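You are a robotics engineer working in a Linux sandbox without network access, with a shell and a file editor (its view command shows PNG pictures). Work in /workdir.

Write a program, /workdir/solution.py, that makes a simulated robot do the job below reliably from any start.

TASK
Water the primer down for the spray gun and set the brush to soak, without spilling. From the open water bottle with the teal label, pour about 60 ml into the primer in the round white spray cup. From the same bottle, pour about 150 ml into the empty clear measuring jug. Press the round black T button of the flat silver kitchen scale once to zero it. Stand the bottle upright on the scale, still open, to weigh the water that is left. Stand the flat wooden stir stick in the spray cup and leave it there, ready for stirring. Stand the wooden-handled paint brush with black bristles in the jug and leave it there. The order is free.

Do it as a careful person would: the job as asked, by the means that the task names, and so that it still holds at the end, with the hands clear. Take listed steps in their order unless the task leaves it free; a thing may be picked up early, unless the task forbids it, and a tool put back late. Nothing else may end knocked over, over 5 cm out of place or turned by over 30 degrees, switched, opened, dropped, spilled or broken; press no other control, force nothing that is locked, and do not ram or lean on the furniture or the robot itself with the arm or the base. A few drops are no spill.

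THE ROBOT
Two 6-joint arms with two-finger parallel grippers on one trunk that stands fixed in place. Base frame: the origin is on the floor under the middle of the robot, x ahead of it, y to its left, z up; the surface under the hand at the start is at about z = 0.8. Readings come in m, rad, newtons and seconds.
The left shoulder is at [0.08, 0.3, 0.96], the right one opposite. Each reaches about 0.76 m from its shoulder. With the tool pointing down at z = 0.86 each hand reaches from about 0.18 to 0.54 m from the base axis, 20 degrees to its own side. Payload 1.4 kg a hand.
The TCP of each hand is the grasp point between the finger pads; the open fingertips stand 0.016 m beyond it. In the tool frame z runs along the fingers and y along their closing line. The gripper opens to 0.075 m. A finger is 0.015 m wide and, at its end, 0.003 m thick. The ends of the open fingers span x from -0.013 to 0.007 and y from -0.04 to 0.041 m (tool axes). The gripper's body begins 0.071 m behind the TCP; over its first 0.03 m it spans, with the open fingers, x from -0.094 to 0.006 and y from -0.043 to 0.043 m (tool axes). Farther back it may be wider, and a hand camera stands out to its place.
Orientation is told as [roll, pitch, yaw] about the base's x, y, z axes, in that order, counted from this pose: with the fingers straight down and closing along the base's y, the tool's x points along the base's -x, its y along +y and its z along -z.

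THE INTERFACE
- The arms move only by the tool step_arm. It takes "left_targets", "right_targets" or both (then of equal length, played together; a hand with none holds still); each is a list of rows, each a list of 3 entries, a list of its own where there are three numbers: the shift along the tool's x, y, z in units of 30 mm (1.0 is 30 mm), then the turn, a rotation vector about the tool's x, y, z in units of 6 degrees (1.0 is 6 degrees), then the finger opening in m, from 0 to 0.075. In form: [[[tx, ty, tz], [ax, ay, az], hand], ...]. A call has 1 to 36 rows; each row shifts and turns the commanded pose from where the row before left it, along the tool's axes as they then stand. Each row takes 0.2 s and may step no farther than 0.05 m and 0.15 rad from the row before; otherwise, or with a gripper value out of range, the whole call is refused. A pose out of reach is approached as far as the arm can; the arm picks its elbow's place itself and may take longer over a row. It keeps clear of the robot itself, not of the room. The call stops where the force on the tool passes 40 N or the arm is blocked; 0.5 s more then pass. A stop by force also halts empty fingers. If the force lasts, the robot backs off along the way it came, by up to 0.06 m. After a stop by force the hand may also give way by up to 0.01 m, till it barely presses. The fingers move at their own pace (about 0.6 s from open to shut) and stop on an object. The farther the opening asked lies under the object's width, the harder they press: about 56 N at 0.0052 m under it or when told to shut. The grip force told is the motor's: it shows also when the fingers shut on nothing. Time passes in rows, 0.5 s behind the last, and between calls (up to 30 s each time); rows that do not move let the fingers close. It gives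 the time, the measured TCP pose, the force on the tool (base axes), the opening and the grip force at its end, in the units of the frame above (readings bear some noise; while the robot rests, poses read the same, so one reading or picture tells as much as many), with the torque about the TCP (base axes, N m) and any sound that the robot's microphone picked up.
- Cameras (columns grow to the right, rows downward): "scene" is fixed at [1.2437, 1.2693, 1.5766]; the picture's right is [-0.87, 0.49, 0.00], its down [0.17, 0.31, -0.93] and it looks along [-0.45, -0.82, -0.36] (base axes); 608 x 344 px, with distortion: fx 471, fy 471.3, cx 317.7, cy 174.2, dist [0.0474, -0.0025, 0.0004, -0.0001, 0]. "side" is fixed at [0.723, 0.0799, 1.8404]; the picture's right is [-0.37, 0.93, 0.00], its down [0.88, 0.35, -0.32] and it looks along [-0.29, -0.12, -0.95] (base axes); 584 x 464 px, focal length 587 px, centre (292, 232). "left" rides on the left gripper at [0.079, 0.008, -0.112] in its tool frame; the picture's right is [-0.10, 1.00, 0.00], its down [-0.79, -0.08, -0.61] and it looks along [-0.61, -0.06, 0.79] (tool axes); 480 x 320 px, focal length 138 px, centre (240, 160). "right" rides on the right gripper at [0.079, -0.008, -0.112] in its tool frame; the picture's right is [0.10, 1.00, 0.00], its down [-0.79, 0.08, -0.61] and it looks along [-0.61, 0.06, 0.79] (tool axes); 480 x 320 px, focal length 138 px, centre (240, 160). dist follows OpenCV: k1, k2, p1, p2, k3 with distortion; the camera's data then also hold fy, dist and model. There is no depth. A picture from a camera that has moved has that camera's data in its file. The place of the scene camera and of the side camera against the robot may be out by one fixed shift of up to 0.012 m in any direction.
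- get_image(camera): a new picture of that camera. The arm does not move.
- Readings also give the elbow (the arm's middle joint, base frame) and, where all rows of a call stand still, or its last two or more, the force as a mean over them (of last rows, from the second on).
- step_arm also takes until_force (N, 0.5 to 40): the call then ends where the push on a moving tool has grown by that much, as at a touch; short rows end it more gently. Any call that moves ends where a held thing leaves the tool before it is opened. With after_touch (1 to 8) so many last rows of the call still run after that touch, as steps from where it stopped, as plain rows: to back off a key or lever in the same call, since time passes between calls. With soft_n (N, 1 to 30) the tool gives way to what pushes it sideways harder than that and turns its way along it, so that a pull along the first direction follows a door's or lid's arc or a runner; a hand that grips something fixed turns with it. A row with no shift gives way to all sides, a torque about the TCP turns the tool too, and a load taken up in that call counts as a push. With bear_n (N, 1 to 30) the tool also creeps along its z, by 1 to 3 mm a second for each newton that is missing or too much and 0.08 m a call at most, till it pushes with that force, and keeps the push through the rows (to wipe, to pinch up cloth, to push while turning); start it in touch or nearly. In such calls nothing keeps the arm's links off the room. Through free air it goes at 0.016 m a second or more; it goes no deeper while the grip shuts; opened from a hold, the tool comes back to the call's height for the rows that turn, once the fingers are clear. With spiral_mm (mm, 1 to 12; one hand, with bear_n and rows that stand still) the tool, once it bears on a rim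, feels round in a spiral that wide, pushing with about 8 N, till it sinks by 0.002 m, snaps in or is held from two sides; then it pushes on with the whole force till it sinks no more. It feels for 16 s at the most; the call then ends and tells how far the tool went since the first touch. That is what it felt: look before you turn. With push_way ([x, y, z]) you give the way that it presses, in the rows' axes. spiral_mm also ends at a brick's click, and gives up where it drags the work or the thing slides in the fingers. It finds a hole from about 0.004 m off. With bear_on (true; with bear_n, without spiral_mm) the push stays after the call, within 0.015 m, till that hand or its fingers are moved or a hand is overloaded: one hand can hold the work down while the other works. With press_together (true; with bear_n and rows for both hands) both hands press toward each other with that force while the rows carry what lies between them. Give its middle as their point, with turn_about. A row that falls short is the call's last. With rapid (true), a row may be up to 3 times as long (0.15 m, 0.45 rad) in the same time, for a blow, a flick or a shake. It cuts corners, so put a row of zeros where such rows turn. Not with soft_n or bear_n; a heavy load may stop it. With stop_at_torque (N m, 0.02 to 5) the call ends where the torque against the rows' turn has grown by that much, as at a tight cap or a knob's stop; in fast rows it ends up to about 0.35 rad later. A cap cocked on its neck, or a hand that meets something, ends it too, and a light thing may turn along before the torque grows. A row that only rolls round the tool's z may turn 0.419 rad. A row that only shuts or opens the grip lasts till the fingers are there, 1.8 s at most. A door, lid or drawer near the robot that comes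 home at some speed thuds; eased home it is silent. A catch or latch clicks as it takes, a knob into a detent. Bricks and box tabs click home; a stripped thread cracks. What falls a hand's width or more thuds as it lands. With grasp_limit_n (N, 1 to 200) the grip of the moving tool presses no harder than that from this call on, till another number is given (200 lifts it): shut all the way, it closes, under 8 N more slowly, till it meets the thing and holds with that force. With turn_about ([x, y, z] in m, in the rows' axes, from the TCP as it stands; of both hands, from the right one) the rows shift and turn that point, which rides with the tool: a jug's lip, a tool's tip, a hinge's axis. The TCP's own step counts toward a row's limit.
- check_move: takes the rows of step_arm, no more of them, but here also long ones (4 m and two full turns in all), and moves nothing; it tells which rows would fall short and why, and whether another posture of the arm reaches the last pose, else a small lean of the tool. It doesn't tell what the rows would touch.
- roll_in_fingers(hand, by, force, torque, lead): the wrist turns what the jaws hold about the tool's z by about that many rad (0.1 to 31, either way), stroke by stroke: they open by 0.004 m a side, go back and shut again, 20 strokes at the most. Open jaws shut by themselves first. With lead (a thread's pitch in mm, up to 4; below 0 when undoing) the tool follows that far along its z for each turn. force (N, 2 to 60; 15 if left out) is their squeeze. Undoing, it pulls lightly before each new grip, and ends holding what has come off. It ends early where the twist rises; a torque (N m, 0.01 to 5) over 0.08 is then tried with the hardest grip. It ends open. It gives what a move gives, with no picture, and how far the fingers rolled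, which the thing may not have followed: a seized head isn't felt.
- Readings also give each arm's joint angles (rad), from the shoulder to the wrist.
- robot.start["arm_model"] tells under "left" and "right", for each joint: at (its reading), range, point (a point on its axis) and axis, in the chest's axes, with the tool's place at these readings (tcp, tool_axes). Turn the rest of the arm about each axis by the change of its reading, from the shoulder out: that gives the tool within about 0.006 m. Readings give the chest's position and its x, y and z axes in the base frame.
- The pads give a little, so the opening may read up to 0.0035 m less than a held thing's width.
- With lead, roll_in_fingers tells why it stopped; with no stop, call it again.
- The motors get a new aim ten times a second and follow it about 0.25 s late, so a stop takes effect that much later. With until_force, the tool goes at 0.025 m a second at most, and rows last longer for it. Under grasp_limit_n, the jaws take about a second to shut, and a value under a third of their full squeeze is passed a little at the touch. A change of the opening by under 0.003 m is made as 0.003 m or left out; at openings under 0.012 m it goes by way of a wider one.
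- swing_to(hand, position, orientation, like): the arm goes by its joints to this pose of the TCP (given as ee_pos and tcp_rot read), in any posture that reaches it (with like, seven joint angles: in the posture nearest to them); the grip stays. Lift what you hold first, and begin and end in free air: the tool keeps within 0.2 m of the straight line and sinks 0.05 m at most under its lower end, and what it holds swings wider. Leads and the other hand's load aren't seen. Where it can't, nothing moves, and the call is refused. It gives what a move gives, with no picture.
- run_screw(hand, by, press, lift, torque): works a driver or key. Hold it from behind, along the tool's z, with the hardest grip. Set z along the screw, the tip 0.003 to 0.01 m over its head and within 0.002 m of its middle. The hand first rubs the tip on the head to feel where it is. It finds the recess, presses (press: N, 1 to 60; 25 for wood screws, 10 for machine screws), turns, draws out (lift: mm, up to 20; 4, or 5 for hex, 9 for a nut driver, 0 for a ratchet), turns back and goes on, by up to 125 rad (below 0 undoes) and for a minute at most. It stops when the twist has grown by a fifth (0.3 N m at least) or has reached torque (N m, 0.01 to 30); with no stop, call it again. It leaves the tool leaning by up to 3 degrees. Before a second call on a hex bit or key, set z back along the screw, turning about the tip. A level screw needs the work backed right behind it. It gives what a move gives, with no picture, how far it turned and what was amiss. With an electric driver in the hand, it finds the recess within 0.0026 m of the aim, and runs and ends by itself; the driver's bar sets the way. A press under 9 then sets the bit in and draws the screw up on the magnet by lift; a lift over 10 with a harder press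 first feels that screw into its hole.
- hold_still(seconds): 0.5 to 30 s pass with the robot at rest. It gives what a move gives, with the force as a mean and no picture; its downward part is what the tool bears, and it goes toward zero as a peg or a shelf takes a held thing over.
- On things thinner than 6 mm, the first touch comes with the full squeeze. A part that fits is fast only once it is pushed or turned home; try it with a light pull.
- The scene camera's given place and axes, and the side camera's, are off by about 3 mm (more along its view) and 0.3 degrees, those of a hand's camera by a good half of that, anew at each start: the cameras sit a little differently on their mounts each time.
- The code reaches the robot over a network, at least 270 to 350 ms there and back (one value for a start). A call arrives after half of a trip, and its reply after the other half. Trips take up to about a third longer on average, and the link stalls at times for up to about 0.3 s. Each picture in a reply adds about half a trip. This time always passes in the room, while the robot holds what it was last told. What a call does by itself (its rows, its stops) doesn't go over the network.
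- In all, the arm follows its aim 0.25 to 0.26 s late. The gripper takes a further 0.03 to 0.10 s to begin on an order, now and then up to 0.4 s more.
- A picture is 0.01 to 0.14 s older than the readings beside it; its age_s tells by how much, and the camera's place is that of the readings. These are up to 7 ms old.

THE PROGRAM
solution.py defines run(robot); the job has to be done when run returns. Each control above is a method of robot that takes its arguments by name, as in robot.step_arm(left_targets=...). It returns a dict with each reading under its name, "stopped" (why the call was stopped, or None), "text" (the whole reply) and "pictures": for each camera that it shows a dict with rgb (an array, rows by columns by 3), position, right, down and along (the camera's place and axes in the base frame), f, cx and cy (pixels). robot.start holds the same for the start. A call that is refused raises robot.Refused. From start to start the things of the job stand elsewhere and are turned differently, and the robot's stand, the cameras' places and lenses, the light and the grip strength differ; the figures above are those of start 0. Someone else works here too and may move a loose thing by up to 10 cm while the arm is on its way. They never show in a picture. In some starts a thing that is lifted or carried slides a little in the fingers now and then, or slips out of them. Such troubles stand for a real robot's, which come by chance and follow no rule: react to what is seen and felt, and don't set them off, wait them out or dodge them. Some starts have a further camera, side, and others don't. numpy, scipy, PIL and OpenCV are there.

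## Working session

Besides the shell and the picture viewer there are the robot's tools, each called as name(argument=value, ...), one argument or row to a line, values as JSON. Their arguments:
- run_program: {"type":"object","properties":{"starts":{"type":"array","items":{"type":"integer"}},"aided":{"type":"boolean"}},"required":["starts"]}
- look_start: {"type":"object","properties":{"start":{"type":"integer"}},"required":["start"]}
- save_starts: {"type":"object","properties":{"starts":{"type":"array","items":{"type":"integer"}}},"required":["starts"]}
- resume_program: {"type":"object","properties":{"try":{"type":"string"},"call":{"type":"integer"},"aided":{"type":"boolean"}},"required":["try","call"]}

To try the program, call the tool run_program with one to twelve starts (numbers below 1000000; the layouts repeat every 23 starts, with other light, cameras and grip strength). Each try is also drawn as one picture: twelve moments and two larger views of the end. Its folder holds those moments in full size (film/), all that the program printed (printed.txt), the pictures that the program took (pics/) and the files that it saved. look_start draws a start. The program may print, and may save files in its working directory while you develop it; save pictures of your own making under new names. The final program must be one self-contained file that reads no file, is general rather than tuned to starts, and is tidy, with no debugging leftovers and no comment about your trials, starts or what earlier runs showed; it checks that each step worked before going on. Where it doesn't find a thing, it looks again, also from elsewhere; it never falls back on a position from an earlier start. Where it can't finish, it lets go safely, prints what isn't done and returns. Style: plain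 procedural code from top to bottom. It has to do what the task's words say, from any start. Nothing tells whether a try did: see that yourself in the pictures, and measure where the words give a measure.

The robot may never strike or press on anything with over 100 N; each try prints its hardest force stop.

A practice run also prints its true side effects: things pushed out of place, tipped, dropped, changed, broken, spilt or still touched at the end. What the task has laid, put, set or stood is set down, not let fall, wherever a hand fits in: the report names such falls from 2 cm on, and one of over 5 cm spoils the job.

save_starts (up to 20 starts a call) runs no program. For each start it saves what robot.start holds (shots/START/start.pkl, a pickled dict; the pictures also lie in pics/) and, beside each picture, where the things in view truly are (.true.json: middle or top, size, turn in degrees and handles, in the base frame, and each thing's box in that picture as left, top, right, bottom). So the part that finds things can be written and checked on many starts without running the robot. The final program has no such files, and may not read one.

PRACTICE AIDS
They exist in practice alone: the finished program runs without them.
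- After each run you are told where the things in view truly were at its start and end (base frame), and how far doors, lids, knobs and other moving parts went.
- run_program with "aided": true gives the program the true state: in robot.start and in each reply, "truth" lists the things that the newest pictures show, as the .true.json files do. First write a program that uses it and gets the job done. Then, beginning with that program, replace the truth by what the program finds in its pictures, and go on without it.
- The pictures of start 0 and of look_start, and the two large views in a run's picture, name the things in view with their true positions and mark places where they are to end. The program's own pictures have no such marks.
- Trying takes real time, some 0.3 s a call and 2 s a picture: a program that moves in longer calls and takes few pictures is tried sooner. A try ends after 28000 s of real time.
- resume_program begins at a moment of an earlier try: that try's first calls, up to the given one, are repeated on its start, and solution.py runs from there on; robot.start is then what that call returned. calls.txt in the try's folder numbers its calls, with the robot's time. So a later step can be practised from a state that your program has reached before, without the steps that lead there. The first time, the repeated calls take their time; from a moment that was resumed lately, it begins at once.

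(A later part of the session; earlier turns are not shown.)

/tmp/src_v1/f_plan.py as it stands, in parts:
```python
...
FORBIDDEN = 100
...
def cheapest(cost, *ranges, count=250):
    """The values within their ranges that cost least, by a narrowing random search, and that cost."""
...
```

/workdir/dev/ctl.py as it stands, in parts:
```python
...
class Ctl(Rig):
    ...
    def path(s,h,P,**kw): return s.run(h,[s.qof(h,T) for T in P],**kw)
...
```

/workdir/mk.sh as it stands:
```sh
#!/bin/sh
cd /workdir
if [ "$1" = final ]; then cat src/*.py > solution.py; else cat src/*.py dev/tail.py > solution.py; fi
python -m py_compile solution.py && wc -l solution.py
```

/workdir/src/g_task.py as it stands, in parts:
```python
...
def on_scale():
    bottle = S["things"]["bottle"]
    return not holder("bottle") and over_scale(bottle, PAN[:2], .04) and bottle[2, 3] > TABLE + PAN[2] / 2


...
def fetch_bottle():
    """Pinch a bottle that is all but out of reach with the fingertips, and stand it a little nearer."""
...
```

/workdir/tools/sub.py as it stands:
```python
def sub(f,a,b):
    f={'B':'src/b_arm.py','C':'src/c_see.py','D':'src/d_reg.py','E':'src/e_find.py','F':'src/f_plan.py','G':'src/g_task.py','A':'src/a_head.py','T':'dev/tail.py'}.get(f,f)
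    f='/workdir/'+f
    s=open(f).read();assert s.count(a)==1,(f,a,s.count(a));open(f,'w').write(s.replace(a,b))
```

```bash
cd /workdir && for s in 4613 4659; do echo == $s; sed -n '/fetch_bottle #9/,+34p' runs/038_start$s/out.txt | cut -c1-170; done; echo; echo == 036; sed -n '/fetch_bottle/,+24p' runs/036_start13/out.txt | cut -c1-170 | head -30
```

```text
== 4613
 > fetch_bottle #9 t=18.3 real=39
    l #9 n=25 at [0.704 0.196 0.959] err [1 1 1] [-0.1 -0.4  0.2] op 0.0749 0.2 F [-5.3, 1.6, 1.2]
  survey sca 0.66/90[ 1 10] bot 0.68/228[-3  5] cup 0.49/65[-1  4] jug 0.45/152 sti 0.86/97[0 4] bru 0.55/95[0 6] 
  fit bottle left12 q=0.52 w=136 moved [0 2 8] [-0.1 -0.1 -0. ] | vs truth [-3  7  8] tilt 0.1/0
    l #13 n=9 at [0.764 0.186 0.941] err [0 0 1] [0.  0.  0.2] op 0.0749 0.2 F [-7.0, 1.2, 1.9]
    l #14 n=10 at [0.794 0.181 0.94 ] err [1 1 0] [ 0.1 -0.   0.1] op 0.0749 0.1 F [-6.9, 0.5, 2.1]
  ! 15 ['left hand out of reach, approached as far as the arm can: row 1 (row 1: the arm is stretched; short by 0.01 m and 0.0 rad)']
    l #15 n=1 at [0.807 0.179 0.937] err [ -3   2 -42] [ 0.9  4.5 -0. ] op 0.0509 0.1 F [2.3, -1.3, -1.9]
    l #16 n=4 at [0.79  0.182 0.948] err [-2  2 25] [-0.2 -2.7  0.1] op 0.027 0.1 F [-8.1, 0.6, 0.9]
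    l #17 n=1 at [0.79  0.182 0.948] err [-3  1 28] [-0.4 -3.6  0.1] op 0.011 0.0 F [-14.3, 1.9, 1.9]
    l #18 n=3 at [0.79  0.182 0.948] err [-2  1 10] [ 0.1 -0.8  0.1] op 0.0004 0.0 F [-8.5, 0.7, 1.5]
    l #19 n=1 at [0.79  0.182 0.948] err [-2  1 10] [ 0.2 -0.8 -0.1] op 0.0004 0.0 F [-8.9, 1.9, 1.6]
  TROUBLE the fingers missed the bottle
 TROUBLE the fingers missed the bottle
> recover #20 t=51.2 real=69
 plan [0.098 0.169] cost 521.80
   l #20 n=21 at [0.694 0.197 1.105] err [-2  0 -1] [ 0.3 -0.1 -0.1] op 0.0004 0.0 F [6.0, -0.6, -0.3]
 > park left #21 t=56.4 real=75
    l #21 n=22 at [0.29 0.45 1.05] err [-5  2  0] [-0.1 -0.2  0.6] op 0.0004 0.0 F [2.7, 1.2, 0.5]
 plan [0. 0.] cost 0.00
 > park right #23 t=62.7 real=79
 survey sca 0.63/124>0.63[ 0 10] bot -0.01/228>0.70[-3  6] cup 0.44/114>0.44[-1  4] jug 0.45/166>0.45 sti 0.85/133>0.85[0 4] bru 0.55/99>0.55[0 6] ['bottle']
> take_bottle #25 t=62.7 real=89
 plan [-0.163 -0.011  0.125] cost 799.98
 > fetch_bottle #25 t=62.7 real=89
    l #25 n=24 at [0.705 0.199 0.959] err [ 0 -1  2] [ 0.1 -0.4 -0.3] op 0.0749 0.1 F [-2.7, 0.3, 2.1]
  survey sca 0.65/91[ 1 10] bot 0.70/226[-3  6] cup 0.50/63[-1  3] jug 0.45/152 sti 0.88/98[0 4] bru 0.54/96[0 6] 
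  fit bottle left28 q=0.53 w=134 moved [1 0 0] [ 0.  -0.1  0. ] | vs truth [-2  6  0] tilt 0.1/0
    l #29 n=9 at [0.763 0.19  0.941] err [-1 -2  0] [ 0.1  0.1 -0.3] op 0.0749 0.1 F [-7.3, 1.1, 1.7]
    l #30 n=10 at [0.793 0.185 0.94 ] err [ 0 -2  1] [ 0.1  0.1 -0.3] op 0.0749 0.0 F [-7.8, 1.6, 2.4]
  ! 31 ['left hand out of reach, approached as far as the arm can: row 1 (row 1: the arm is stretched; short by 0.009 m and 0.0 rad)']
    l #31 n=1 at [0.807 0.183 0.937] err [ -2   0 -28] [ 0.8  3.3 -0.2] op 0.0619 0.0 F [-2.2, 0.3, 0.5]
    l #32 n=4 at [0.789 0.186 0.948] err [-1 -3 20] [-0.1 -2.8 -0.5] op 0.0376 0.1 F [-16.2, 3.8, 3.0]
    l #33 n=1 at [0.789 0.186 0.948] err [ 0 -1  6] [ 0.3 -0.4 -0.2] op 0.0141 0.2 F [-16.1, 2.5, 2.1]
    l #34 n=3 at [0.789 0.186 0.948] err [ 0 -2  7] [ 0.3 -0.6 -0.4] op 0.0 12.3 F [-5.6, 0.6, 1.0]
 > fetch_bottle #94 t=236.9 real=386
    l #94 n=23 at [0.683 0.208 0.959] err [-1  0  2] [ 0.1 -0.2 -0.3] op 0.0745 0.1 F [-4.8, 1.1, 1.4]
  survey sca 0.63/94[ 1 10] bot 0.62/228[-3  6] cup 0.53/55[-1  3] jug 0.45/164 sti 0.89/95[0 4] bru 0.53/96[0 6] 
  fit bottle left97 q=0.77 w=143 moved [-1 -1 -1] [-0.1 -0.2  0. ] | vs truth [-3  5 -1] tilt 0.3/0
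    l #98 n=9 at [0.742 0.2   0.941] err [ 0 -1  1] [ 0.1  0.3 -0.3] op 0.0745 0.1 F [-8.1, 1.9, 1.5]
    l #99 n=10 at [0.771 0.195 0.94 ] err [-1 -1  0] [ 0.1  0.3 -0.3] op 0.0745 0.0 F [-7.9, 1.7, 1.8]
    l #100 n=1 at [0.771 0.195 0.94 ] err [-1 -2  0] [ 0.2  0.1 -0.5] op 0.0547 10.5 F [1.4, 0.9, -0.1]
    l #101 n=3 at [0.771 0.195 0.94 ] err [-1 -2  0] [ 0.2  0.1 -0.5] op 0.0543 8.0 F [-5.0, 0.7, 0.6]
    l #102 n=18 at [0.732 0.201 0.95 ] err [-1 -2 -4] [ 0.3 -0.1 -0.5] op 0.0543 7.9 F [7.7, -1.2, -5.4]
    l #103 n=7 at [0.732 0.201 0.936] err [-1 -2  6] [ 0.2 -1.  -0.4] op 0.0543 8.3 F [-3.1, 1.2, -1.1]
    l #104 n=5 at [0.732 0.201 0.936] err [-2 -2  4] [ 0.1 -1.1 -0.4] op 0.054 8.0 F [-6.5, 1.9, 3.2]
    l #105 n=1 at [0.732 0.201 0.936] err [-2 -2  4] [ 0.1 -1.1 -0.4] op 0.0749 0.1 F [-6.0, 0.8, 2.3]
    l #106 n=11 at [0.653 0.213 0.956] err [-1 -1 -3] [ 0.3  0.3 -0.4] op 0.0749 0.0 F [4.5, -0.8, -1.8]
  > park left #107 t=279.5 real=475
     l #107 n=22 at [0.29 0.45 1.05] err [-2  0  0] [ 0.  -0.2  0.5] op 0.0749 0.1 F [0.4, 0.4, -1.3]
  survey sca 0.63/124[ 0 10] bot 0.62/227[-2  6] cup 0.44/114>0.44[-1  4] jug 0.45/166 sti 0.85/133[0 4] bru 0.55/99[0 6] 
 plan [-0.151  0.132  0.125] cost 2.95
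   l #111 n=20 at [0.635 0.217 0.969] err [ 2 -1  5] [-0.1 -0.5 -0.3] op 0.0749 0.0 F [-2.1, 0.3, 1.4]
 survey sca 0.69/92[ 1 10] bot 0.62/227[-2  6] cup 0.51/64[-1  3] jug 0.45/166 sti 0.93/97[0 4] bru 0.56/84[0 6] 
 fit bottle left114 q=0.68 w=138 moved [ 0 -1 -4] [ 0.  -0.3  0. ] | vs truth [-2  6 -4] tilt 0.3/0
   l #115 n=9 at [0.684 0.21  0.932] err [-1 -1 -4] [ 0.1  0.5 -0.4] op 0.0749 0.1 F [-11.0, 1.8, 1.1]
 fit bottle left116 q=0.66 w=160 moved [0 1 3] [-0.2 -0.5 -0. ] | vs truth [-2  8  3] tilt 0.5/0
   l #117 n=8 at [0.743 0.201 0.924] err [-1 -1 -1] [ 0.1  0.1 -0.3] op 0.0749 0.1 F [-8.0, 0.7, 1.3]
   l #118 n=1 at [0.743 0.201 0.924] err [ 0 -1  1] [ 0.1  0.1 -0.4] op 0.0543 7.8 F [-4.7, -0.1, -1.2]
   l #119 n=3 at [0.743 0.201 0.924] err [ 0 -2  1] [ 0.1  0.1 -0.5] op 0.0543 7.7 F [-4.5, 0.8, 0.4]
   l #120 n=5 at [0.743 0.201 0.924] err [ 0 -2  3] [ 0.2 -0.4 -0.6] op 0.0543 7.8 F [-2.3, 0.1, -4.8]
   l #121 n=9 at [0.728 0.203 0.986] err [-1 -2 -7] [ 0.3  0.7 -0.6] op 0.0543 8.2 F [1.9, -0.4, -4.6]
 fit bottle side122+scene123 q=0.42 w=123 moved [-1 -1 -1] [-0.  -0.3 -0. ] | vs truth [-3  2  0] tilt 0.4/1
 fit bottle side122+scene123 q=0.42 w=122 moved [-1 -2 -2] [ 0.  0. -0.] | vs truth [-3  2 -1] tilt 0.6/1
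 fit bottle side122+scene123 q=0.42 w=123 moved [ -1  -2 -13] [-0.  -0.3 -0. ] | vs truth [-3  2  0] tilt 0.4/1
 fit bottle side122+scene123 q=0.42 w=123 moved [0 0 0] [-0.  -0.1 -0. ] | vs truth [-3  2  0] tilt 0.3/1
 fit bottle side122+scene123 q=0.42 w=123 moved [-1 -2 10] [ 0.  -0.2  0. ] | vs truth [-3  2 -1] tilt 0.4/1
 fit bottle side122+scene123 q=0.42 w=123 moved [0 0 0] [ 0. -0.  0.] | vs truth [-3  2 -1] tilt 0.4/1
 fit bottle side122+scene123 q=0.42 w=122 moved [ -1   0 -36] [ 0.  -0.3  0. ] | vs truth [-3  4  1] tilt 0.4/1
 fit bottle side122+scene123 q=0.42 w=123 moved [ 0 -2 -1] [0. 0. 0.] | vs truth [-3  2  0] tilt 0.4/1
== 4659
 > fetch_bottle #9 t=17.1 real=38
    l #9 n=25 at [0.707 0.188 0.959] err [1 0 2] [ 0.  -0.1  0.2] op 0.0749 0.1 F [-9.6, 3.3, 2.9]
  survey sca 0.72/84[ 6 -4] bot 0.54/216[-1 -4] cup 0.56/145[ 4 -3] jug 0.35/205 sti 0.63/154[ 5 -3] bru 0.55/112[3 1] 
  fit bottle left12 q=0.62 w=136 moved [ 5  4 11] [ 0.4  0.  -0. ] | vs truth [ 4  0 11] tilt 0.4/0
    l #13 n=9 at [0.762 0.179 0.941] err [ 0  1 -1] [ 0.1  0.3 -0.1] op 0.0749 0.1 F [-7.3, 1.1, 2.4]
    l #14 n=10 at [0.792 0.174 0.94 ] err [0 1 1] [ 0.2  0.3 -0.1] op 0.0749 0.0 F [-5.6, 1.2, 1.3]
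  ! 15 ['left hand out of reach, approached as far as the arm can: row 1 (row 1: the arm is stretched; short by 0.009 m and 0.0 rad)']
    l #15 n=1 at [0.805 0.171 0.937] err [ -2   1 -31] [ 0.8  3.4 -0. ] op 0.054 0.0 F [3.7, -0.1, -2.1]
    l #16 n=4 at [0.788 0.174 0.948] err [-1  2  7] [ 0.2 -0.5  0.1] op 0.0 40.0 F [0.8, -1.1, -0.6]
    l #17 n=1 at [0.788 0.174 0.948] err [-1  2  7] [ 0.2 -0.3 -0. ] op 0.0 40.1 F [-4.1, 0.2, 0.9]
    l #18 n=3 at [0.788 0.174 0.948] err [-1  2  7] [ 0.2 -0.3 -0. ] op 0.0 39.9 F [-4.1, 0.2, 1.3]
    l #19 n=1 at [0.788 0.174 0.948] err [-1  2  7] [ 0.2 -0.3 -0. ] op 0.0 40.4 F [-5.0, 0.2, 1.2]
  TROUBLE the fingers missed the bottle
 TROUBLE the fingers missed the bottle
> recover #20 t=51.1 real=75
 plan [0.1   0.165] cost 521.85
   l #20 n=21 at [0.69  0.191 1.1  ] err [ 0  2 -3] [ 0.3  0.2 -0. ] op 0.0 40.6 F [5.3, -0.8, -0.4]
 > park left #21 t=56.3 real=84
    l #21 n=23 at [0.29 0.45 1.05] err [-5  0 -1] [-0.2  0.4  0.6] op 0.0 39.9 F [2.5, -0.2, 1.1]
 plan [0. 0.] cost 0.00
 > park right #23 t=62.7 real=88
 survey sca 0.74/125>0.75[ 5 -4] bot 0.02/231>0.56[ 0 -4] cup 0.58/145>0.58[ 4 -3] jug 0.35/205>0.35 sti 0.64/154>0.64[ 5 -3] bru 0.56/112>0.56[3 1] ['bottle']
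> take_bottle #25 t=62.7 real=98
 plan [-0.149  0.052  0.125] cost 826.20
 > fetch_bottle #25 t=62.7 real=98
    l #25 n=24 at [0.703 0.188 0.959] err [1 0 1] [ 0.   0.  -0.5] op 0.0749 0.2 F [-7.4, 2.2, 2.4]
  survey sca 0.71/85[ 5 -4] bot 0.56/213[ 0 -4] cup 0.56/145[ 4 -3] jug 0.35/205 sti 0.64/154[ 5 -3] bru 0.56/112[3 1] 
  fit bottle left28 q=0.73 w=134 moved [4 0 0] [ 0.3 -0.1 -0. ] | vs truth [ 3 -4  0] tilt 0.3/0
    l #29 n=9 at [0.758 0.178 0.941] err [ 0 -1  0] [ 0.2  0.2 -0.3] op 0.0749 0.1 F [-8.2, 1.5, 1.6]
    l #30 n=10 at [0.787 0.173 0.94 ] err [ 0 -2  0] [ 0.2  0.2 -0.3] op 0.0749 0.0 F [-9.5, 1.4, 1.5]
  ! 31 ['left hand out of reach, approached as far as the arm can: row 1 (row 1: the arm is stretched; short by 0.01 m and 0.0 rad)']
    l #31 n=1 at [0.801 0.171 0.937] err [-1 -2 11] [ 0.1 -1.  -0.1] op 0.0574 0.0 F [-2.5, 0.3, 2.7]
    l #32 n=4 at [0.784 0.174 0.948] err [-1  0  0] [ 0.2 -1.  -0.2] op 0.0521 8.0 F [-8.5, 2.3, -0.5]
    l #33 n=1 at [0.784 0.174 0.948] err [-1  0  0] [ 0.1 -1.  -0.2] op 0.0521 8.0 F [-7.9, 1.7, -0.4]
    l #34 n=3 at [0.784 0.174 0.948] err [-1  0  0] [ 0.2 -1.  -0.1] op 0.0521 8.0 F [-7.1, 1.4, 0.4]

== 036
 > fetch_bottle #9 t=18.7 real=28
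    l #9 n=25 at [0.71  0.194 0.959] err [1 0 1] [ 0.1 -0.3 -0.3] op 0.0749 0.1 F [-2.0, 0.8, 1.1]
     truth ([0.822, 0.172, 0.9], 0)
  survey sca 0.64/99[-4  1] bot 0.57/239[-7  4] cup 0.61/83[-4  1] jug 0.36/140 sti 0.90/123[-5  3] bru 0.64/59[-6  7] 
  fit bottle left13 q=0.54 w=137 moved [ 5  0 -3] [-0.   0.3 -0. ] | vs truth [-3  4 -3] tilt 0.3/0
    l #14 n=9 at [0.763 0.185 0.941] err [ 0 -2  0] [ 0.2 -0.  -0.3] op 0.0749 0.0 F [-13.6, 2.9, 2.2]
     truth ([0.822, 0.172, 0.9], 0)
    l #16 n=10 at [0.793 0.18  0.94 ] err [ 0 -2  1] [ 0.2  0.  -0.3] op 0.0749 0.1 F [-5.2, 1.0, 1.0]
     truth ([0.822, 0.172, 0.9], 0)
  ! 18 ['left hand out of reach, approached as far as the arm can: row 1 (row 1: the arm is stretched; short by 0.01 m and 0.0 rad)']
    l #18 n=1 at [0.807 0.178 0.937] err [ -4  -2 -40] [ 1.   4.6 -0.3] op 0.0601 0.9 F [4.3, -0.6, 0.4]
     truth ([0.821, 0.172, 0.9], 0)
  0.0576 [0.164, 1.599, 0.0, 0.25, -0.36, 1.564, -0.03]
  [0.819, 0.172, 0.9]
    l #22 n=4 at [0.793 0.18  0.948] err [-3 -2 35] [-0.4 -4.  -0.4] op 0.0547 10.1 F [-17.6, 3.2, 3.9]
     truth ([0.787, 0.178, 0.9], 1)
    l #24 n=1 at [0.793 0.18  0.948] err [ -5  -2 -11] [ 0.7  2.7 -0.3] op 0.0547 9.7 F [-19.2, 3.9, 0.8]
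     truth ([0.792, 0.177, 0.901], 2)
    l #26 n=3 at [0.793 0.18  0.948] err [ -5  -2 -11] [ 0.7  2.7 -0.3] op 0.0547 9.8 F [-18.2, 3.4, 1.7]
     truth ([0.792, 0.177, 0.901], 2)
    l #28 n=14 at [0.763 0.185 0.951] err [-2 -2 -1] [ 0.4 -0.1 -0.3] op 0.0547 10.4 F [6.9, -0.9, -5.4]
     truth ([0.77, 0.18, 0.913], 1)
    l #30 n=8 at [0.763 0.185 0.936] err [-3 -3  7] [ 0.3 -0.4 -0.4] op 0.0547 9.8 F [-3.9, 0.4, -1.1]
     truth ([0.77, 0.18, 0.906], 1)
    l #32 n=5 at [0.763 0.185 0.936] err [-3 -2 -1] [ 0.4  0.4 -0.3] op 0.0547 10.3 F [-6.1, 1.1, 1.9]
```

```bash
cd /workdir && python - <<'E'
import sys; sys.path.insert(0,'tools')
from sub import sub
sub('A','import cv2\n','import time\n\nimport cv2\n')
sub('B','''    """Play joint angles and finger gaps, one row each, while the load borne changes evenly to the one given."""''','''    """Play joint angles, one row each, while the load borne changes evenly to the one given."""''')
sub('B','''    gaps = np.broadcast_to(arm["gap"] if gap is None else gap, len(path))
''','''    arm["gap"] = arm["gap"] if gap is None else gap
''')
sub('B','for q, arm["gap"], arm["load"] in zip(path, gaps, loads):','for q, arm["load"] in zip(path, loads):')
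sub('G','''arrive after the arm
''','''arrive after the arm
        time.sleep(1.2)
''')
sub('G','''    if not on_scale() and cheapest(cost, *ranges)[1] >= FORBIDDEN:
        fetch_bottle()
''','''    for _ in range(2):
        if on_scale() or cheapest(cost, *ranges)[1] < FORBIDDEN:
            break
        fetch_bottle()
''')
E
./mk.sh
```

```text
1586 solution.py
```

run_program(
  starts=[4613,4636,4659,4682,4705,4728],
  aided=true,
)

```text
start 4613: the program ran to its end; ended at 60 s after 20 calls; force stops 0; side effects: water bottle tipped; spilled 174 ml or g; spilled 22 ml, which were soaked up; something was spilt; picture: runs/039_start4613/film.png
truly, at the start (base frame, m): kitchen scale tare button middle [0.454, 0.175, 0.819], slid to -0.0 (shut 0.0, open 0.002); water bottle middle [0.822, 0.172, 0.9], turned -114.0 degrees; spray cup middle [0.506, 0.047, 0.859], turned -87.0 degrees; measuring jug middle [0.599, -0.135, 0.873], turned -158.0 degrees; kitchen scale pan top [0.558, 0.23, 0.818], turned -90.0 degrees; stir stick middle [0.371, 0.025, 0.802], turned -86.0 degrees; paint brush middle [0.419, -0.265, 0.808], turned -180.0 degrees; water bottle cap middle [0.41, 0.27, 0.805], turned -90.0 degrees; kitchen scale middle [0.54, 0.23, 0.809], turned -90.0 degrees
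truly, at the end (base frame, m): kitchen scale tare button middle [0.454, 0.175, 0.819], slid to -0.0 (shut 0.0, open 0.002); water bottle middle [0.76, 0.181, 0.831], turned 81.0 degrees; spray cup middle [0.506, 0.047, 0.859], turned -87.0 degrees; measuring jug middle [0.599, -0.135, 0.873], turned -158.0 degrees; kitchen scale pan top [0.558, 0.23, 0.818], turned -90.0 degrees; stir stick middle [0.371, 0.025, 0.802], turned -86.0 degrees; paint brush middle [0.419, -0.265, 0.808], turned -180.0 degrees; water bottle cap middle [0.41, 0.27, 0.805], turned -90.0 degrees; kitchen scale middle [0.54, 0.23, 0.809], turned -90.0 degrees
truly, parts that move: kitchen scale tare button slides from 0 (shut) to 2 (open) mm: -0 at the start, -0 to -0 on the way, -0 at the end
Mishap: the arm was stopped: stopped in row 1 (left hand): the held thing left the tool; the commanded pose is now the measured one
Mishap: the arm was stopped: stopped in row 19 (left hand): the held thing left the tool; the commanded pose is now the measured one
  ranges = (-1.4, 1.2), *(((.22, .22), (.09, .09)) if on_scale() else ((-.05, .35), (.085, .125)))
                                                        ~~~~~~~~^^
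  File "solution.py", line 1043, in on_scale
    bottle = S["things"]["bottle"]
             ~~~~~~~~~~~^^^^^^^^^^
KeyError: 'bottle'

start 4636: the program ran to its end; ended at 178 s after 75 calls; force stops 0; side effects: water bottle is still touched; picture: runs/039_start4636/film.png
truly, at the start (base frame, m): kitchen scale tare button middle [0.454, 0.175, 0.819], slid to -0.0 (shut 0.0, open 0.002); water bottle middle [0.822, 0.172, 0.9], turned -114.0 degrees; spray cup middle [0.506, 0.047, 0.859], turned -87.0 degrees; measuring jug middle [0.599, -0.135, 0.873], turned -158.0 degrees; kitchen scale pan top [0.558, 0.23, 0.818], turned -90.0 degrees; stir stick middle [0.371, 0.025, 0.802], turned -86.0 degrees; paint brush middle [0.419, -0.265, 0.808], turned -180.0 degrees; water bottle cap middle [0.41, 0.27, 0.805], turned -90.0 degrees; kitchen scale middle [0.54, 0.23, 0.809], turned -90.0 degrees
truly, at the end (base frame, m): kitchen scale tare button middle [0.454, 0.175, 0.819], slid to -0.0 (shut 0.0, open 0.002); water bottle middle [0.747, 0.186, 0.951], turned -98.0 degrees; spray cup middle [0.506, 0.047, 0.859], turned -87.0 degrees; measuring jug middle [0.599, -0.135, 0.873], turned -158.0 degrees; kitchen scale pan top [0.558, 0.23, 0.818], turned -90.0 degrees; stir stick middle [0.371, 0.025, 0.802], turned -86.0 degrees; paint brush middle [0.419, -0.265, 0.808], turned -180.0 degrees; paint can key middle [0.934, 0.271, 0.803], turned -51.0 degrees; kitchen scale middle [0.54, 0.23, 0.809], turned -90.0 degrees; dust sheet middle [1.025, 0.0, 0.8], its own corners [[0.625, 0.62, 0.8], [0.625, -0.62, 0.8], [1.425, -0.62, 0.8], [1.425, 0.62, 0.8]], 100% lying open; water bottle cap middle [0.41, 0.27, 0.805], turned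 -90.0 degrees
truly, parts that move: kitchen scale tare button slides from 0 (shut) to 2 (open) mm: -0 at the start, -0 to -0 on the way, -0 at the end
Mishap: the arm was stopped: stopped in row 9 (left hand): the held thing left the tool; the commanded pose is now the measured one

start 4659: the program ran to its end; ended at 133 s after 55 calls; force stops 0; side effects: water bottle is still touched; picture: runs/039_start4659/film.png
truly, at the start (base frame, m): kitchen scale tare button middle [0.454, 0.175, 0.819], slid to -0.0 (shut 0.0, open 0.002); water bottle middle [0.822, 0.172, 0.9], turned -114.0 degrees; spray cup middle [0.506, 0.047, 0.859], turned -87.0 degrees; measuring jug middle [0.599, -0.135, 0.873], turned -158.0 degrees; kitchen scale pan top [0.558, 0.23, 0.818], turned -90.0 degrees; stir stick middle [0.371, 0.025, 0.802], turned -86.0 degrees; paint brush middle [0.419, -0.265, 0.808], turned -180.0 degrees; water bottle cap middle [0.41, 0.27, 0.805], turned -90.0 degrees; kitchen scale middle [0.54, 0.23, 0.809], turned -90.0 degrees
truly, at the end (base frame, m): kitchen scale tare button middle [0.447, 0.179, 0.819], slid to -0.0 (shut 0.0, open 0.002); water bottle middle [0.749, 0.18, 0.948], turned -113.0 degrees; spray cup middle [0.506, 0.047, 0.859], turned -87.0 degrees; measuring jug middle [0.599, -0.135, 0.873], turned -158.0 degrees; kitchen scale pan top [0.552, 0.232, 0.818], turned -92.0 degrees; stir stick middle [0.371, 0.025, 0.802], turned -86.0 degrees; paint brush middle [0.419, -0.265, 0.808], turned -180.0 degrees; paint can key middle [0.932, 0.27, 0.803], turned -49.0 degrees; kitchen scale middle [0.534, 0.232, 0.809], turned -92.0 degrees; dust sheet middle [1.024, -0.001, 0.8], its own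 corners [[0.623, 0.618, 0.8], [0.625, -0.62, 0.8], [1.425, -0.62, 0.8], [1.422, 0.619, 0.8]], 100% lying open; water bottle cap middle [0.41, 0.27, 0.805], turned -90.0 degrees
truly, parts that move: kitchen scale tare button slides from 0 (shut) to 2 (open) mm: -0 at the start, -0 to -0 on the way, -0 at the end
Mishap: the arm was stopped: stopped in row 3 (left hand): the held thing left the tool; the commanded pose is now the measured one

start 4682: the program ran to its end; ended at 140 s after 61 calls; force stops 0; side effects: water bottle is still touched; picture: runs/039_start4682/film.png
truly, at the start (base frame, m): kitchen scale tare button middle [0.454, 0.175, 0.819], slid to -0.0 (shut 0.0, open 0.002); water bottle middle [0.822, 0.172, 0.9], turned -114.0 degrees; spray cup middle [0.506, 0.047, 0.859], turned -87.0 degrees; measuring jug middle [0.599, -0.135, 0.873], turned -158.0 degrees; kitchen scale pan top [0.558, 0.23, 0.818], turned -90.0 degrees; stir stick middle [0.371, 0.025, 0.802], turned -86.0 degrees; paint brush middle [0.419, -0.265, 0.808], turned -180.0 degrees; water bottle cap middle [0.41, 0.27, 0.805], turned -90.0 degrees; kitchen scale middle [0.54, 0.23, 0.809], turned -90.0 degrees
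truly, at the end (base frame, m): kitchen scale tare button middle [0.454, 0.175, 0.819], slid to -0.0 (shut 0.0, open 0.002); water bottle middle [0.737, 0.184, 0.951], turned -102.0 degrees; spray cup middle [0.506, 0.047, 0.859], turned -87.0 degrees; measuring jug middle [0.599, -0.135, 0.873], turned -158.0 degrees; kitchen scale pan top [0.558, 0.23, 0.818], turned -90.0 degrees; stir stick middle [0.371, 0.025, 0.802], turned -86.0 degrees; paint brush middle [0.419, -0.265, 0.808], turned -180.0 degrees; kitchen scale middle [0.54, 0.23, 0.809], turned -90.0 degrees; paint can key middle [0.934, 0.271, 0.803], turned -51.0 degrees; water bottle cap middle [0.41, 0.27, 0.805], turned -90.0 degrees; dust sheet middle [1.025, 0.0, 0.8], its own corners [[0.625, 0.62, 0.8], [0.625, -0.62, 0.8], [1.425, -0.62, 0.8], [1.425, 0.62, 0.8]], 100% lying open
truly, parts that move: kitchen scale tare button slides from 0 (shut) to 2 (open) mm: -0 at the start, -0 to -0 on the way, -0 at the end

start 4705: the program ran to its end; ended at 97 s after 42 calls; force stops 0; side effects: water bottle is still touched; picture: runs/039_start4705/film.png
truly, at the start (base frame, m): kitchen scale tare button middle [0.454, 0.175, 0.819], slid to -0.0 (shut 0.0, open 0.002); water bottle middle [0.822, 0.172, 0.9], turned -114.0 degrees; spray cup middle [0.506, 0.047, 0.859], turned -87.0 degrees; measuring jug middle [0.599, -0.135, 0.873], turned -158.0 degrees; kitchen scale pan top [0.558, 0.23, 0.818], turned -90.0 degrees; stir stick middle [0.371, 0.025, 0.802], turned -86.0 degrees; paint brush middle [0.419, -0.265, 0.808], turned -180.0 degrees; water bottle cap middle [0.41, 0.27, 0.805], turned -90.0 degrees; kitchen scale middle [0.54, 0.23, 0.809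], turned -90.0 degrees
truly, at the end (base frame, m): kitchen scale tare button middle [0.454, 0.175, 0.819], slid to -0.0 (shut 0.0, open 0.002); water bottle middle [0.742, 0.184, 0.953], turned -115.0 degrees; spray cup middle [0.506, 0.047, 0.859], turned -87.0 degrees; measuring jug middle [0.599, -0.135, 0.873], turned -158.0 degrees; kitchen scale pan top [0.558, 0.23, 0.818], turned -90.0 degrees; stir stick middle [0.371, 0.025, 0.802], turned -86.0 degrees; paint brush middle [0.419, -0.265, 0.808], turned -180.0 degrees; kitchen scale middle [0.54, 0.23, 0.809], turned -90.0 degrees; paint can key middle [0.934, 0.271, 0.803], turned -51.0 degrees; water bottle cap middle [0.41, 0.27, 0.805], turned -90.0 degrees; dust sheet middle [1.025, 0.0, 0.8], its own corners [[0.625, 0.62, 0.8], [0.625, -0.62, 0.8], [1.425, -0.62, 0.8], [1.425, 0.62, 0.8]], 100% lying open
truly, parts that move: kitchen scale tare button slides from 0 (shut) to 2 (open) mm: -0 at the start, -0 to -0 on the way, -0 at the end; primer can bail turns from 127 (shut) to 0 (open) degrees: 127 at the start, 127 to 127 on the way, 127 at the end

start 4728: the program ran to its end; ended at 155 s after 63 calls; force stops 0; side effects: water bottle is still touched; picture: runs/039_start4728/film.png
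truly, at the start (base frame, m): kitchen scale tare button middle [0.454, 0.175, 0.819], slid to -0.0 (shut 0.0, open 0.002); water bottle middle [0.822, 0.172, 0.9], turned -114.0 degrees; spray cup middle [0.506, 0.047, 0.859], turned -87.0 degrees; measuring jug middle [0.599, -0.135, 0.873], turned -158.0 degrees; kitchen scale pan top [0.558, 0.23, 0.818], turned -90.0 degrees; stir stick middle [0.371, 0.025, 0.802], turned -86.0 degrees; paint brush middle [0.419, -0.265, 0.808], turned -180.0 degrees; water bottle cap middle [0.41, 0.27, 0.805], turned -90.0 degrees; kitchen scale middle [0.54, 0.23, 0.809], turned -90.0 degrees
truly, at the end (base frame, m): kitchen scale tare button middle [0.454, 0.175, 0.819], slid to -0.0 (shut 0.0, open 0.002); water bottle middle [0.733, 0.183, 0.959], turned -115.0 degrees; spray cup middle [0.506, 0.047, 0.859], turned -87.0 degrees; measuring jug middle [0.599, -0.135, 0.873], turned -158.0 degrees; kitchen scale pan top [0.558, 0.23, 0.818], turned -90.0 degrees; stir stick middle [0.371, 0.025, 0.802], turned -86.0 degrees; paint brush middle [0.419, -0.265, 0.808], turned -180.0 degrees; kitchen scale middle [0.54, 0.23, 0.809], turned -90.0 degrees; paint can key middle [0.934, 0.271, 0.803], turned -51.0 degrees; water bottle cap middle [0.41, 0.27, 0.805], turned -90.0 degrees; dust sheet middle [1.025, 0.0, 0.8], its own corners [[0.625, 0.62, 0.8], [0.625, -0.62, 0.8], [1.425, -0.62, 0.8], [1.424, 0.618, 0.8]], 100% lying open
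truly, parts that move: kitchen scale tare button slides from 0 (shut) to 2 (open) mm: -0 at the start, -0 to -0 on the way, -0 at the end
Mishap: the fingers have slid up to the bottle's shoulder
```

```bash
cd /workdir && for s in 4613 4636 4659 4682 4705 4728; do echo == $s; sed -n '/fetch_bottle #9/,+19p' runs/039_start$s/out.txt | grep -v -E 'survey|out of reach' | cut -c1-150 | sed -n '3,16p'; done
```

```text
== 4613
  fit bottle left12 q=0.52 w=137 moved [ 2 -1  2] [-0.2  0.   0. ] | vs truth [0 5 2] tilt 0.2/0
    l #13 n=9 at [0.767 0.186 0.941] err [ 0 -3  0] [ 0.1 -0.  -0.5] op 0.0749 0.2 F [-7.5, 2.0, 2.0]
    l #14 n=10 at [0.796 0.181 0.94 ] err [ 0 -3  0] [ 0.1  0.  -0.4] op 0.0749 0.1 F [-5.6, 0.8, 2.0]
  TROUBLE the arm was stopped: stopped in row 1 (left hand): the held thing left the tool; the commanded pose is now the measured one
 TROUBLE the arm was stopped: stopped in row 1 (left hand): the held thing left the tool; the commanded pose is now the measured one
> recover #16 t=45.7 real=59
 plan [0.1 0.2] cost 527.06
 ! 16 ['stopped in row 19 (left hand): the held thing left the tool; the commanded pose is now the measured one']
 TROUBLE the arm was stopped: stopped in row 19 (left hand): the held thing left the tool; the commanded pose is now the measured one
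> recover #17 t=51.6 real=140
 plan [0. 0.] cost 0.00
 > park left #17 t=51.6 real=140
    l #17 n=23 at [0.29 0.45 1.05] err [-1 -1 -6] [-0.4 -0.2  1.4] op 0.0 40.7 F [0.3, -2.1, -1.1]
 plan [0. 0.] cost 0.00
== 4636
  fit bottle left12 q=0.55 w=136 moved [ 4  2 13] [0.4 0.1 0. ] | vs truth [ 8  4 13] tilt 0.4/0
    l #13 n=9 at [0.766 0.184 0.941] err [0 0 1] [0.2 0.1 0.1] op 0.075 0.0 F [-7.6, 0.2, 2.1]
    l #14 n=10 at [0.795 0.179 0.94 ] err [0 1 1] [ 0.1  0.2 -0.1] op 0.075 0.1 F [-17.4, 1.6, 2.5]
    l #15 n=1 at [0.809 0.176 0.937] err [0 1 2] [ 0.2 -0.1  0.3] op 0.0575 1.1 F [-0.9, -0.5, 1.0]
    l #16 n=4 at [0.791 0.179 0.948] err [-1  2 -3] [ 0.2  0.1 -0.1] op 0.0537 7.1 F [-1.4, 1.0, -0.3]
    l #17 n=1 at [0.791 0.179 0.948] err [-1  2 -3] [ 0.2  0.1 -0.1] op 0.0536 7.5 F [-1.9, 0.2, -1.0]
    l #18 n=3 at [0.791 0.179 0.948] err [-1  2 -3] [ 0.2  0.1 -0.1] op 0.0537 8.0 F [-2.4, 0.5, 0.1]
    l #19 n=16 at [0.756 0.185 0.95 ] err [-1  2 -1] [ 0.2  0.2 -0. ] op 0.0536 7.1 F [13.0, -2.9, -5.5]
    l #20 n=5 at [0.756 0.185 0.94 ] err [-1  1  8] [ 0.  -0.8 -0.2] op 0.0536 7.6 F [-0.3, 0.7, -0.1]
    l #21 n=5 at [0.756 0.185 0.94 ] err [-1  2  4] [ 0.1 -0.6 -0.2] op 0.0536 7.2 F [-4.1, 1.0, 2.4]
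    l #22 n=1 at [0.756 0.185 0.94 ] err [-1  1  4] [ 0.1 -0.5 -0.2] op 0.0746 0.1 F [-2.6, -0.2, 1.6]
    l #23 n=11 at [0.677 0.198 0.956] err [-2  0  0] [ 0.1  0.1 -0.2] op 0.0746 0.0 F [4.6, 0.1, -2.0]
  > park left #24 t=61.2 real=143
     l #24 n=23 at [0.29 0.45 1.05] err [-4  0 -1] [-0.3 -0.2  0.6] op 0.0746 0.1 F [2.5, 0.4, 0.8]
== 4659
  fit bottle left12 q=0.62 w=136 moved [ 4  4 13] [0.2 0.2 0. ] | vs truth [ 3  1 13] tilt 0.3/0
    l #13 n=8 at [0.76  0.179 0.941] err [0 0 0] [ 0.1  0.3 -0.2] op 0.0749 0.1 F [-6.7, 0.1, 2.2]
    l #14 n=10 at [0.789 0.174 0.94 ] err [1 1 1] [ 0.1  0.3 -0.1] op 0.0749 0.0 F [-6.0, 1.1, 1.8]
    l #15 n=1 at [0.803 0.172 0.937] err [ 0  2 21] [-0.2 -2.4  0.1] op 0.0391 1.9 F [-0.2, -1.0, 4.7]
  ! 16 ['stopped in row 3 (left hand): the held thing left the tool; the commanded pose is now the measured one']
  TROUBLE the arm was stopped: stopped in row 3 (left hand): the held thing left the tool; the commanded pose is now the measured one
 TROUBLE the arm was stopped: stopped in row 3 (left hand): the held thing left the tool; the commanded pose is now the measured one
> recover #17 t=47.7 real=87
 plan [0.099 0.033] cost 1.75
   l #17 n=12 at [0.688 0.193 0.983] err [ -2   1 -24] [0.4 3.1 0. ] op 0.0 40.1 F [-2.9, -0.5, -1.6]
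 > park left #18 t=51.1 real=96
    l #18 n=23 at [0.29 0.45 1.05] err [ 0 -5  0] [-0.2  2.1  0.7] op 0.0 39.8 F [2.0, 0.6, 1.1]
 plan [0. 0.] cost 0.00
 > park right #20 t=57.5 real=101
== 4682
  fit bottle left12 q=0.52 w=137 moved [ 3 -1  0] [-0.   0.1 -0. ] | vs truth [7 2 0] tilt 0.1/0
    l #13 n=9 at [0.773 0.183 0.941] err [ 0 -2  0] [ 0.4  0.2 -0.4] op 0.0751 0.0 F [-13.9, 2.7, 3.4]
    l #14 n=10 at [0.803 0.178 0.94 ] err [-1 -2  0] [ 0.4  0.4 -0.4] op 0.0751 0.0 F [-9.1, 2.3, 2.5]
    l #15 n=1 at [0.816 0.176 0.937] err [-1 -1 -9] [ 0.5  0.9 -0.3] op 0.0515 2.5 F [1.9, -0.7, -0.5]
    l #16 n=4 at [0.799 0.179 0.948] err [-3 -2 53] [-0.6 -7.  -0.3] op 0.0488 10.0 F [-14.2, 3.0, 4.0]
    l #17 n=1 at [0.799 0.179 0.948] err [-2 -2 50] [-0.6 -6.8 -0.3] op 0.0488 9.7 F [-14.7, 3.3, 4.0]
    l #18 n=3 at [0.799 0.179 0.948] err [-3 -2 12] [ 0.3 -1.  -0.4] op 0.0488 10.0 F [-17.9, 3.6, 2.4]
    l #19 n=16 at [0.764 0.185 0.95 ] err [-1 -3 10] [ 0.2 -1.9 -0.3] op 0.0488 9.6 F [0.0, -0.2, -3.8]
    l #20 n=4 at [0.764 0.185 0.956] err [-1 -2  6] [ 0.3 -1.3 -0.4] op 0.0486 9.8 F [5.5, -1.3, -5.8]
    l #21 n=5 at [0.764 0.185 0.956] err [-1 -3  4] [ 0.4 -0.8 -0.3] op 0.0486 9.4 F [1.4, -0.6, -1.6]
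    l #22 n=1 at [0.764 0.185 0.956] err [-2 -3  4] [ 0.5 -0.6 -0.3] op 0.0745 0.0 F [2.9, 0.2, -0.9]
    l #23 n=10 at [0.685 0.197 0.956] err [-2 -2 -1] [ 0.4 -0.2 -0.2] op 0.0745 0.0 F [6.7, -1.2, -3.5]
  > park left #24 t=62.3 real=160
     l #24 n=23 at [0.29 0.45 1.05] err [-3  0  0] [ 0.  -0.2  0.5] op 0.0745 0.0 F [3.2, -0.4, 1.4]
== 4705
  fit bottle left12 q=0.53 w=139 moved [-3  0  0] [ 0.3 -0.1 -0. ] | vs truth [-6  3  0] tilt 0.3/0
    l #13 n=9 at [0.772 0.183 0.941] err [ 0 -3 -1] [ 0.2  0.1 -0.5] op 0.0749 0.1 F [-7.8, 0.8, 1.8]
    l #14 n=10 at [0.802 0.178 0.94 ] err [ 1 -3  2] [ 0.1  0.  -0.4] op 0.0749 0.0 F [-6.1, 0.9, 1.8]
    l #15 n=1 at [0.815 0.176 0.937] err [-1 -3 -5] [ 0.3  0.1 -0.4] op 0.0579 3.6 F [2.5, 0.0, 0.4]
    l #16 n=4 at [0.798 0.179 0.948] err [ -5  -2 -20] [ 1.   3.8 -0.4] op 0.055 9.8 F [-18.3, 2.9, 0.6]
    l #17 n=1 at [0.798 0.179 0.948] err [-3 -2  3] [ 0.3  0.2 -0.4] op 0.055 9.5 F [-18.4, 3.8, 1.9]
    l #18 n=3 at [0.798 0.179 0.948] err [ -4  -2 -13] [ 0.8  2.5 -0.4] op 0.055 9.7 F [-18.1, 3.5, 0.8]
    l #19 n=16 at [0.762 0.184 0.95 ] err [-1 -3 -2] [ 0.3 -0.  -0.3] op 0.055 9.6 F [8.2, -1.1, -5.7]
    l #20 n=8 at [0.762 0.184 0.931] err [-2 -3  6] [ 0.2 -0.6 -0.6] op 0.055 9.9 F [-4.3, 1.0, -0.1]
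    l #21 n=5 at [0.762 0.184 0.931] err [-2 -4  3] [ 0.2 -0.5 -0.4] op 0.055 9.7 F [1.9, 0.0, -0.4]
    l #22 n=1 at [0.762 0.184 0.931] err [-2 -3  3] [ 0.2 -0.5 -0.5] op 0.0749 0.0 F [-1.9, 0.6, 1.4]
    l #23 n=11 at [0.684 0.197 0.956] err [-2 -3 -1] [ 0.2 -0.2 -0.4] op 0.0749 0.0 F [7.8, -1.3, -3.5]
  > park left #24 t=63.5 real=149
     l #24 n=23 at [0.29 0.45 1.05] err [-4  0 -2] [-0.1  0.1  0.5] op 0.0749 0.0 F [1.8, -0.2, 0.8]
== 4728
  fit bottle left12 q=0.56 w=138 moved [-1 -1 -5] [ 0.   0.1 -0. ] | vs truth [-6  4 -5] tilt 0.1/0
    l #13 n=9 at [0.774 0.184 0.941] err [-1 -1  0] [ 0.3  0.2 -0.4] op 0.0749 0.0 F [-7.6, 2.1, 1.7]
    l #14 n=10 at [0.804 0.179 0.94 ] err [ 0 -1  1] [ 0.3  0.2 -0.3] op 0.0749 0.0 F [-10.5, 1.5, 1.7]
    l #15 n=1 at [0.818 0.177 0.937] err [ -2   0 -22] [ 0.8  2.2 -0.1] op 0.0583 4.9 F [-1.1, 1.1, -0.1]
    l #16 n=4 at [0.8   0.18  0.948] err [-2  0 -5] [ 0.3  0.2 -0.2] op 0.0564 6.9 F [-9.1, 2.3, 0.2]
    l #17 n=1 at [0.8   0.18  0.948] err [-2  0 -5] [ 0.4  0.3 -0.2] op 0.0564 7.6 F [-9.4, 0.5, -0.6]
    l #18 n=3 at [0.8   0.18  0.948] err [-2  0 -5] [ 0.4  0.3 -0.2] op 0.0564 7.0 F [-10.0, 1.6, 0.1]
    l #19 n=16 at [0.764 0.186 0.95 ] err [-1 -1 -3] [ 0.3  0.2 -0.3] op 0.0564 7.3 F [10.1, -0.1, -7.1]
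    l #20 n=6 at [0.764 0.186 0.938] err [-1 -1  5] [ 0.2 -0.6 -0.3] op 0.0564 7.3 F [-3.8, 0.6, -1.5]
    l #21 n=5 at [0.764 0.186 0.938] err [-1 -1  3] [ 0.2 -0.5 -0.4] op 0.0564 7.4 F [-4.2, 0.4, 2.7]
    l #22 n=1 at [0.764 0.186 0.938] err [-1 -1  3] [ 0.1 -0.5 -0.3] op 0.0749 0.1 F [-3.7, 0.9, 2.3]
    l #23 n=11 at [0.686 0.198 0.956] err [-1 -1 -1] [ 0.3 -0.1 -0.3] op 0.0749 0.1 F [5.0, -0.9, -3.3]
  > park left #24 t=64.1 real=153
     l #24 n=23 at [0.29 0.45 1.05] err [-2 -2  0] [-0.1 -0.3  0.5] op 0.0749 0.1 F [1.5, -1.2, 1.3]
```

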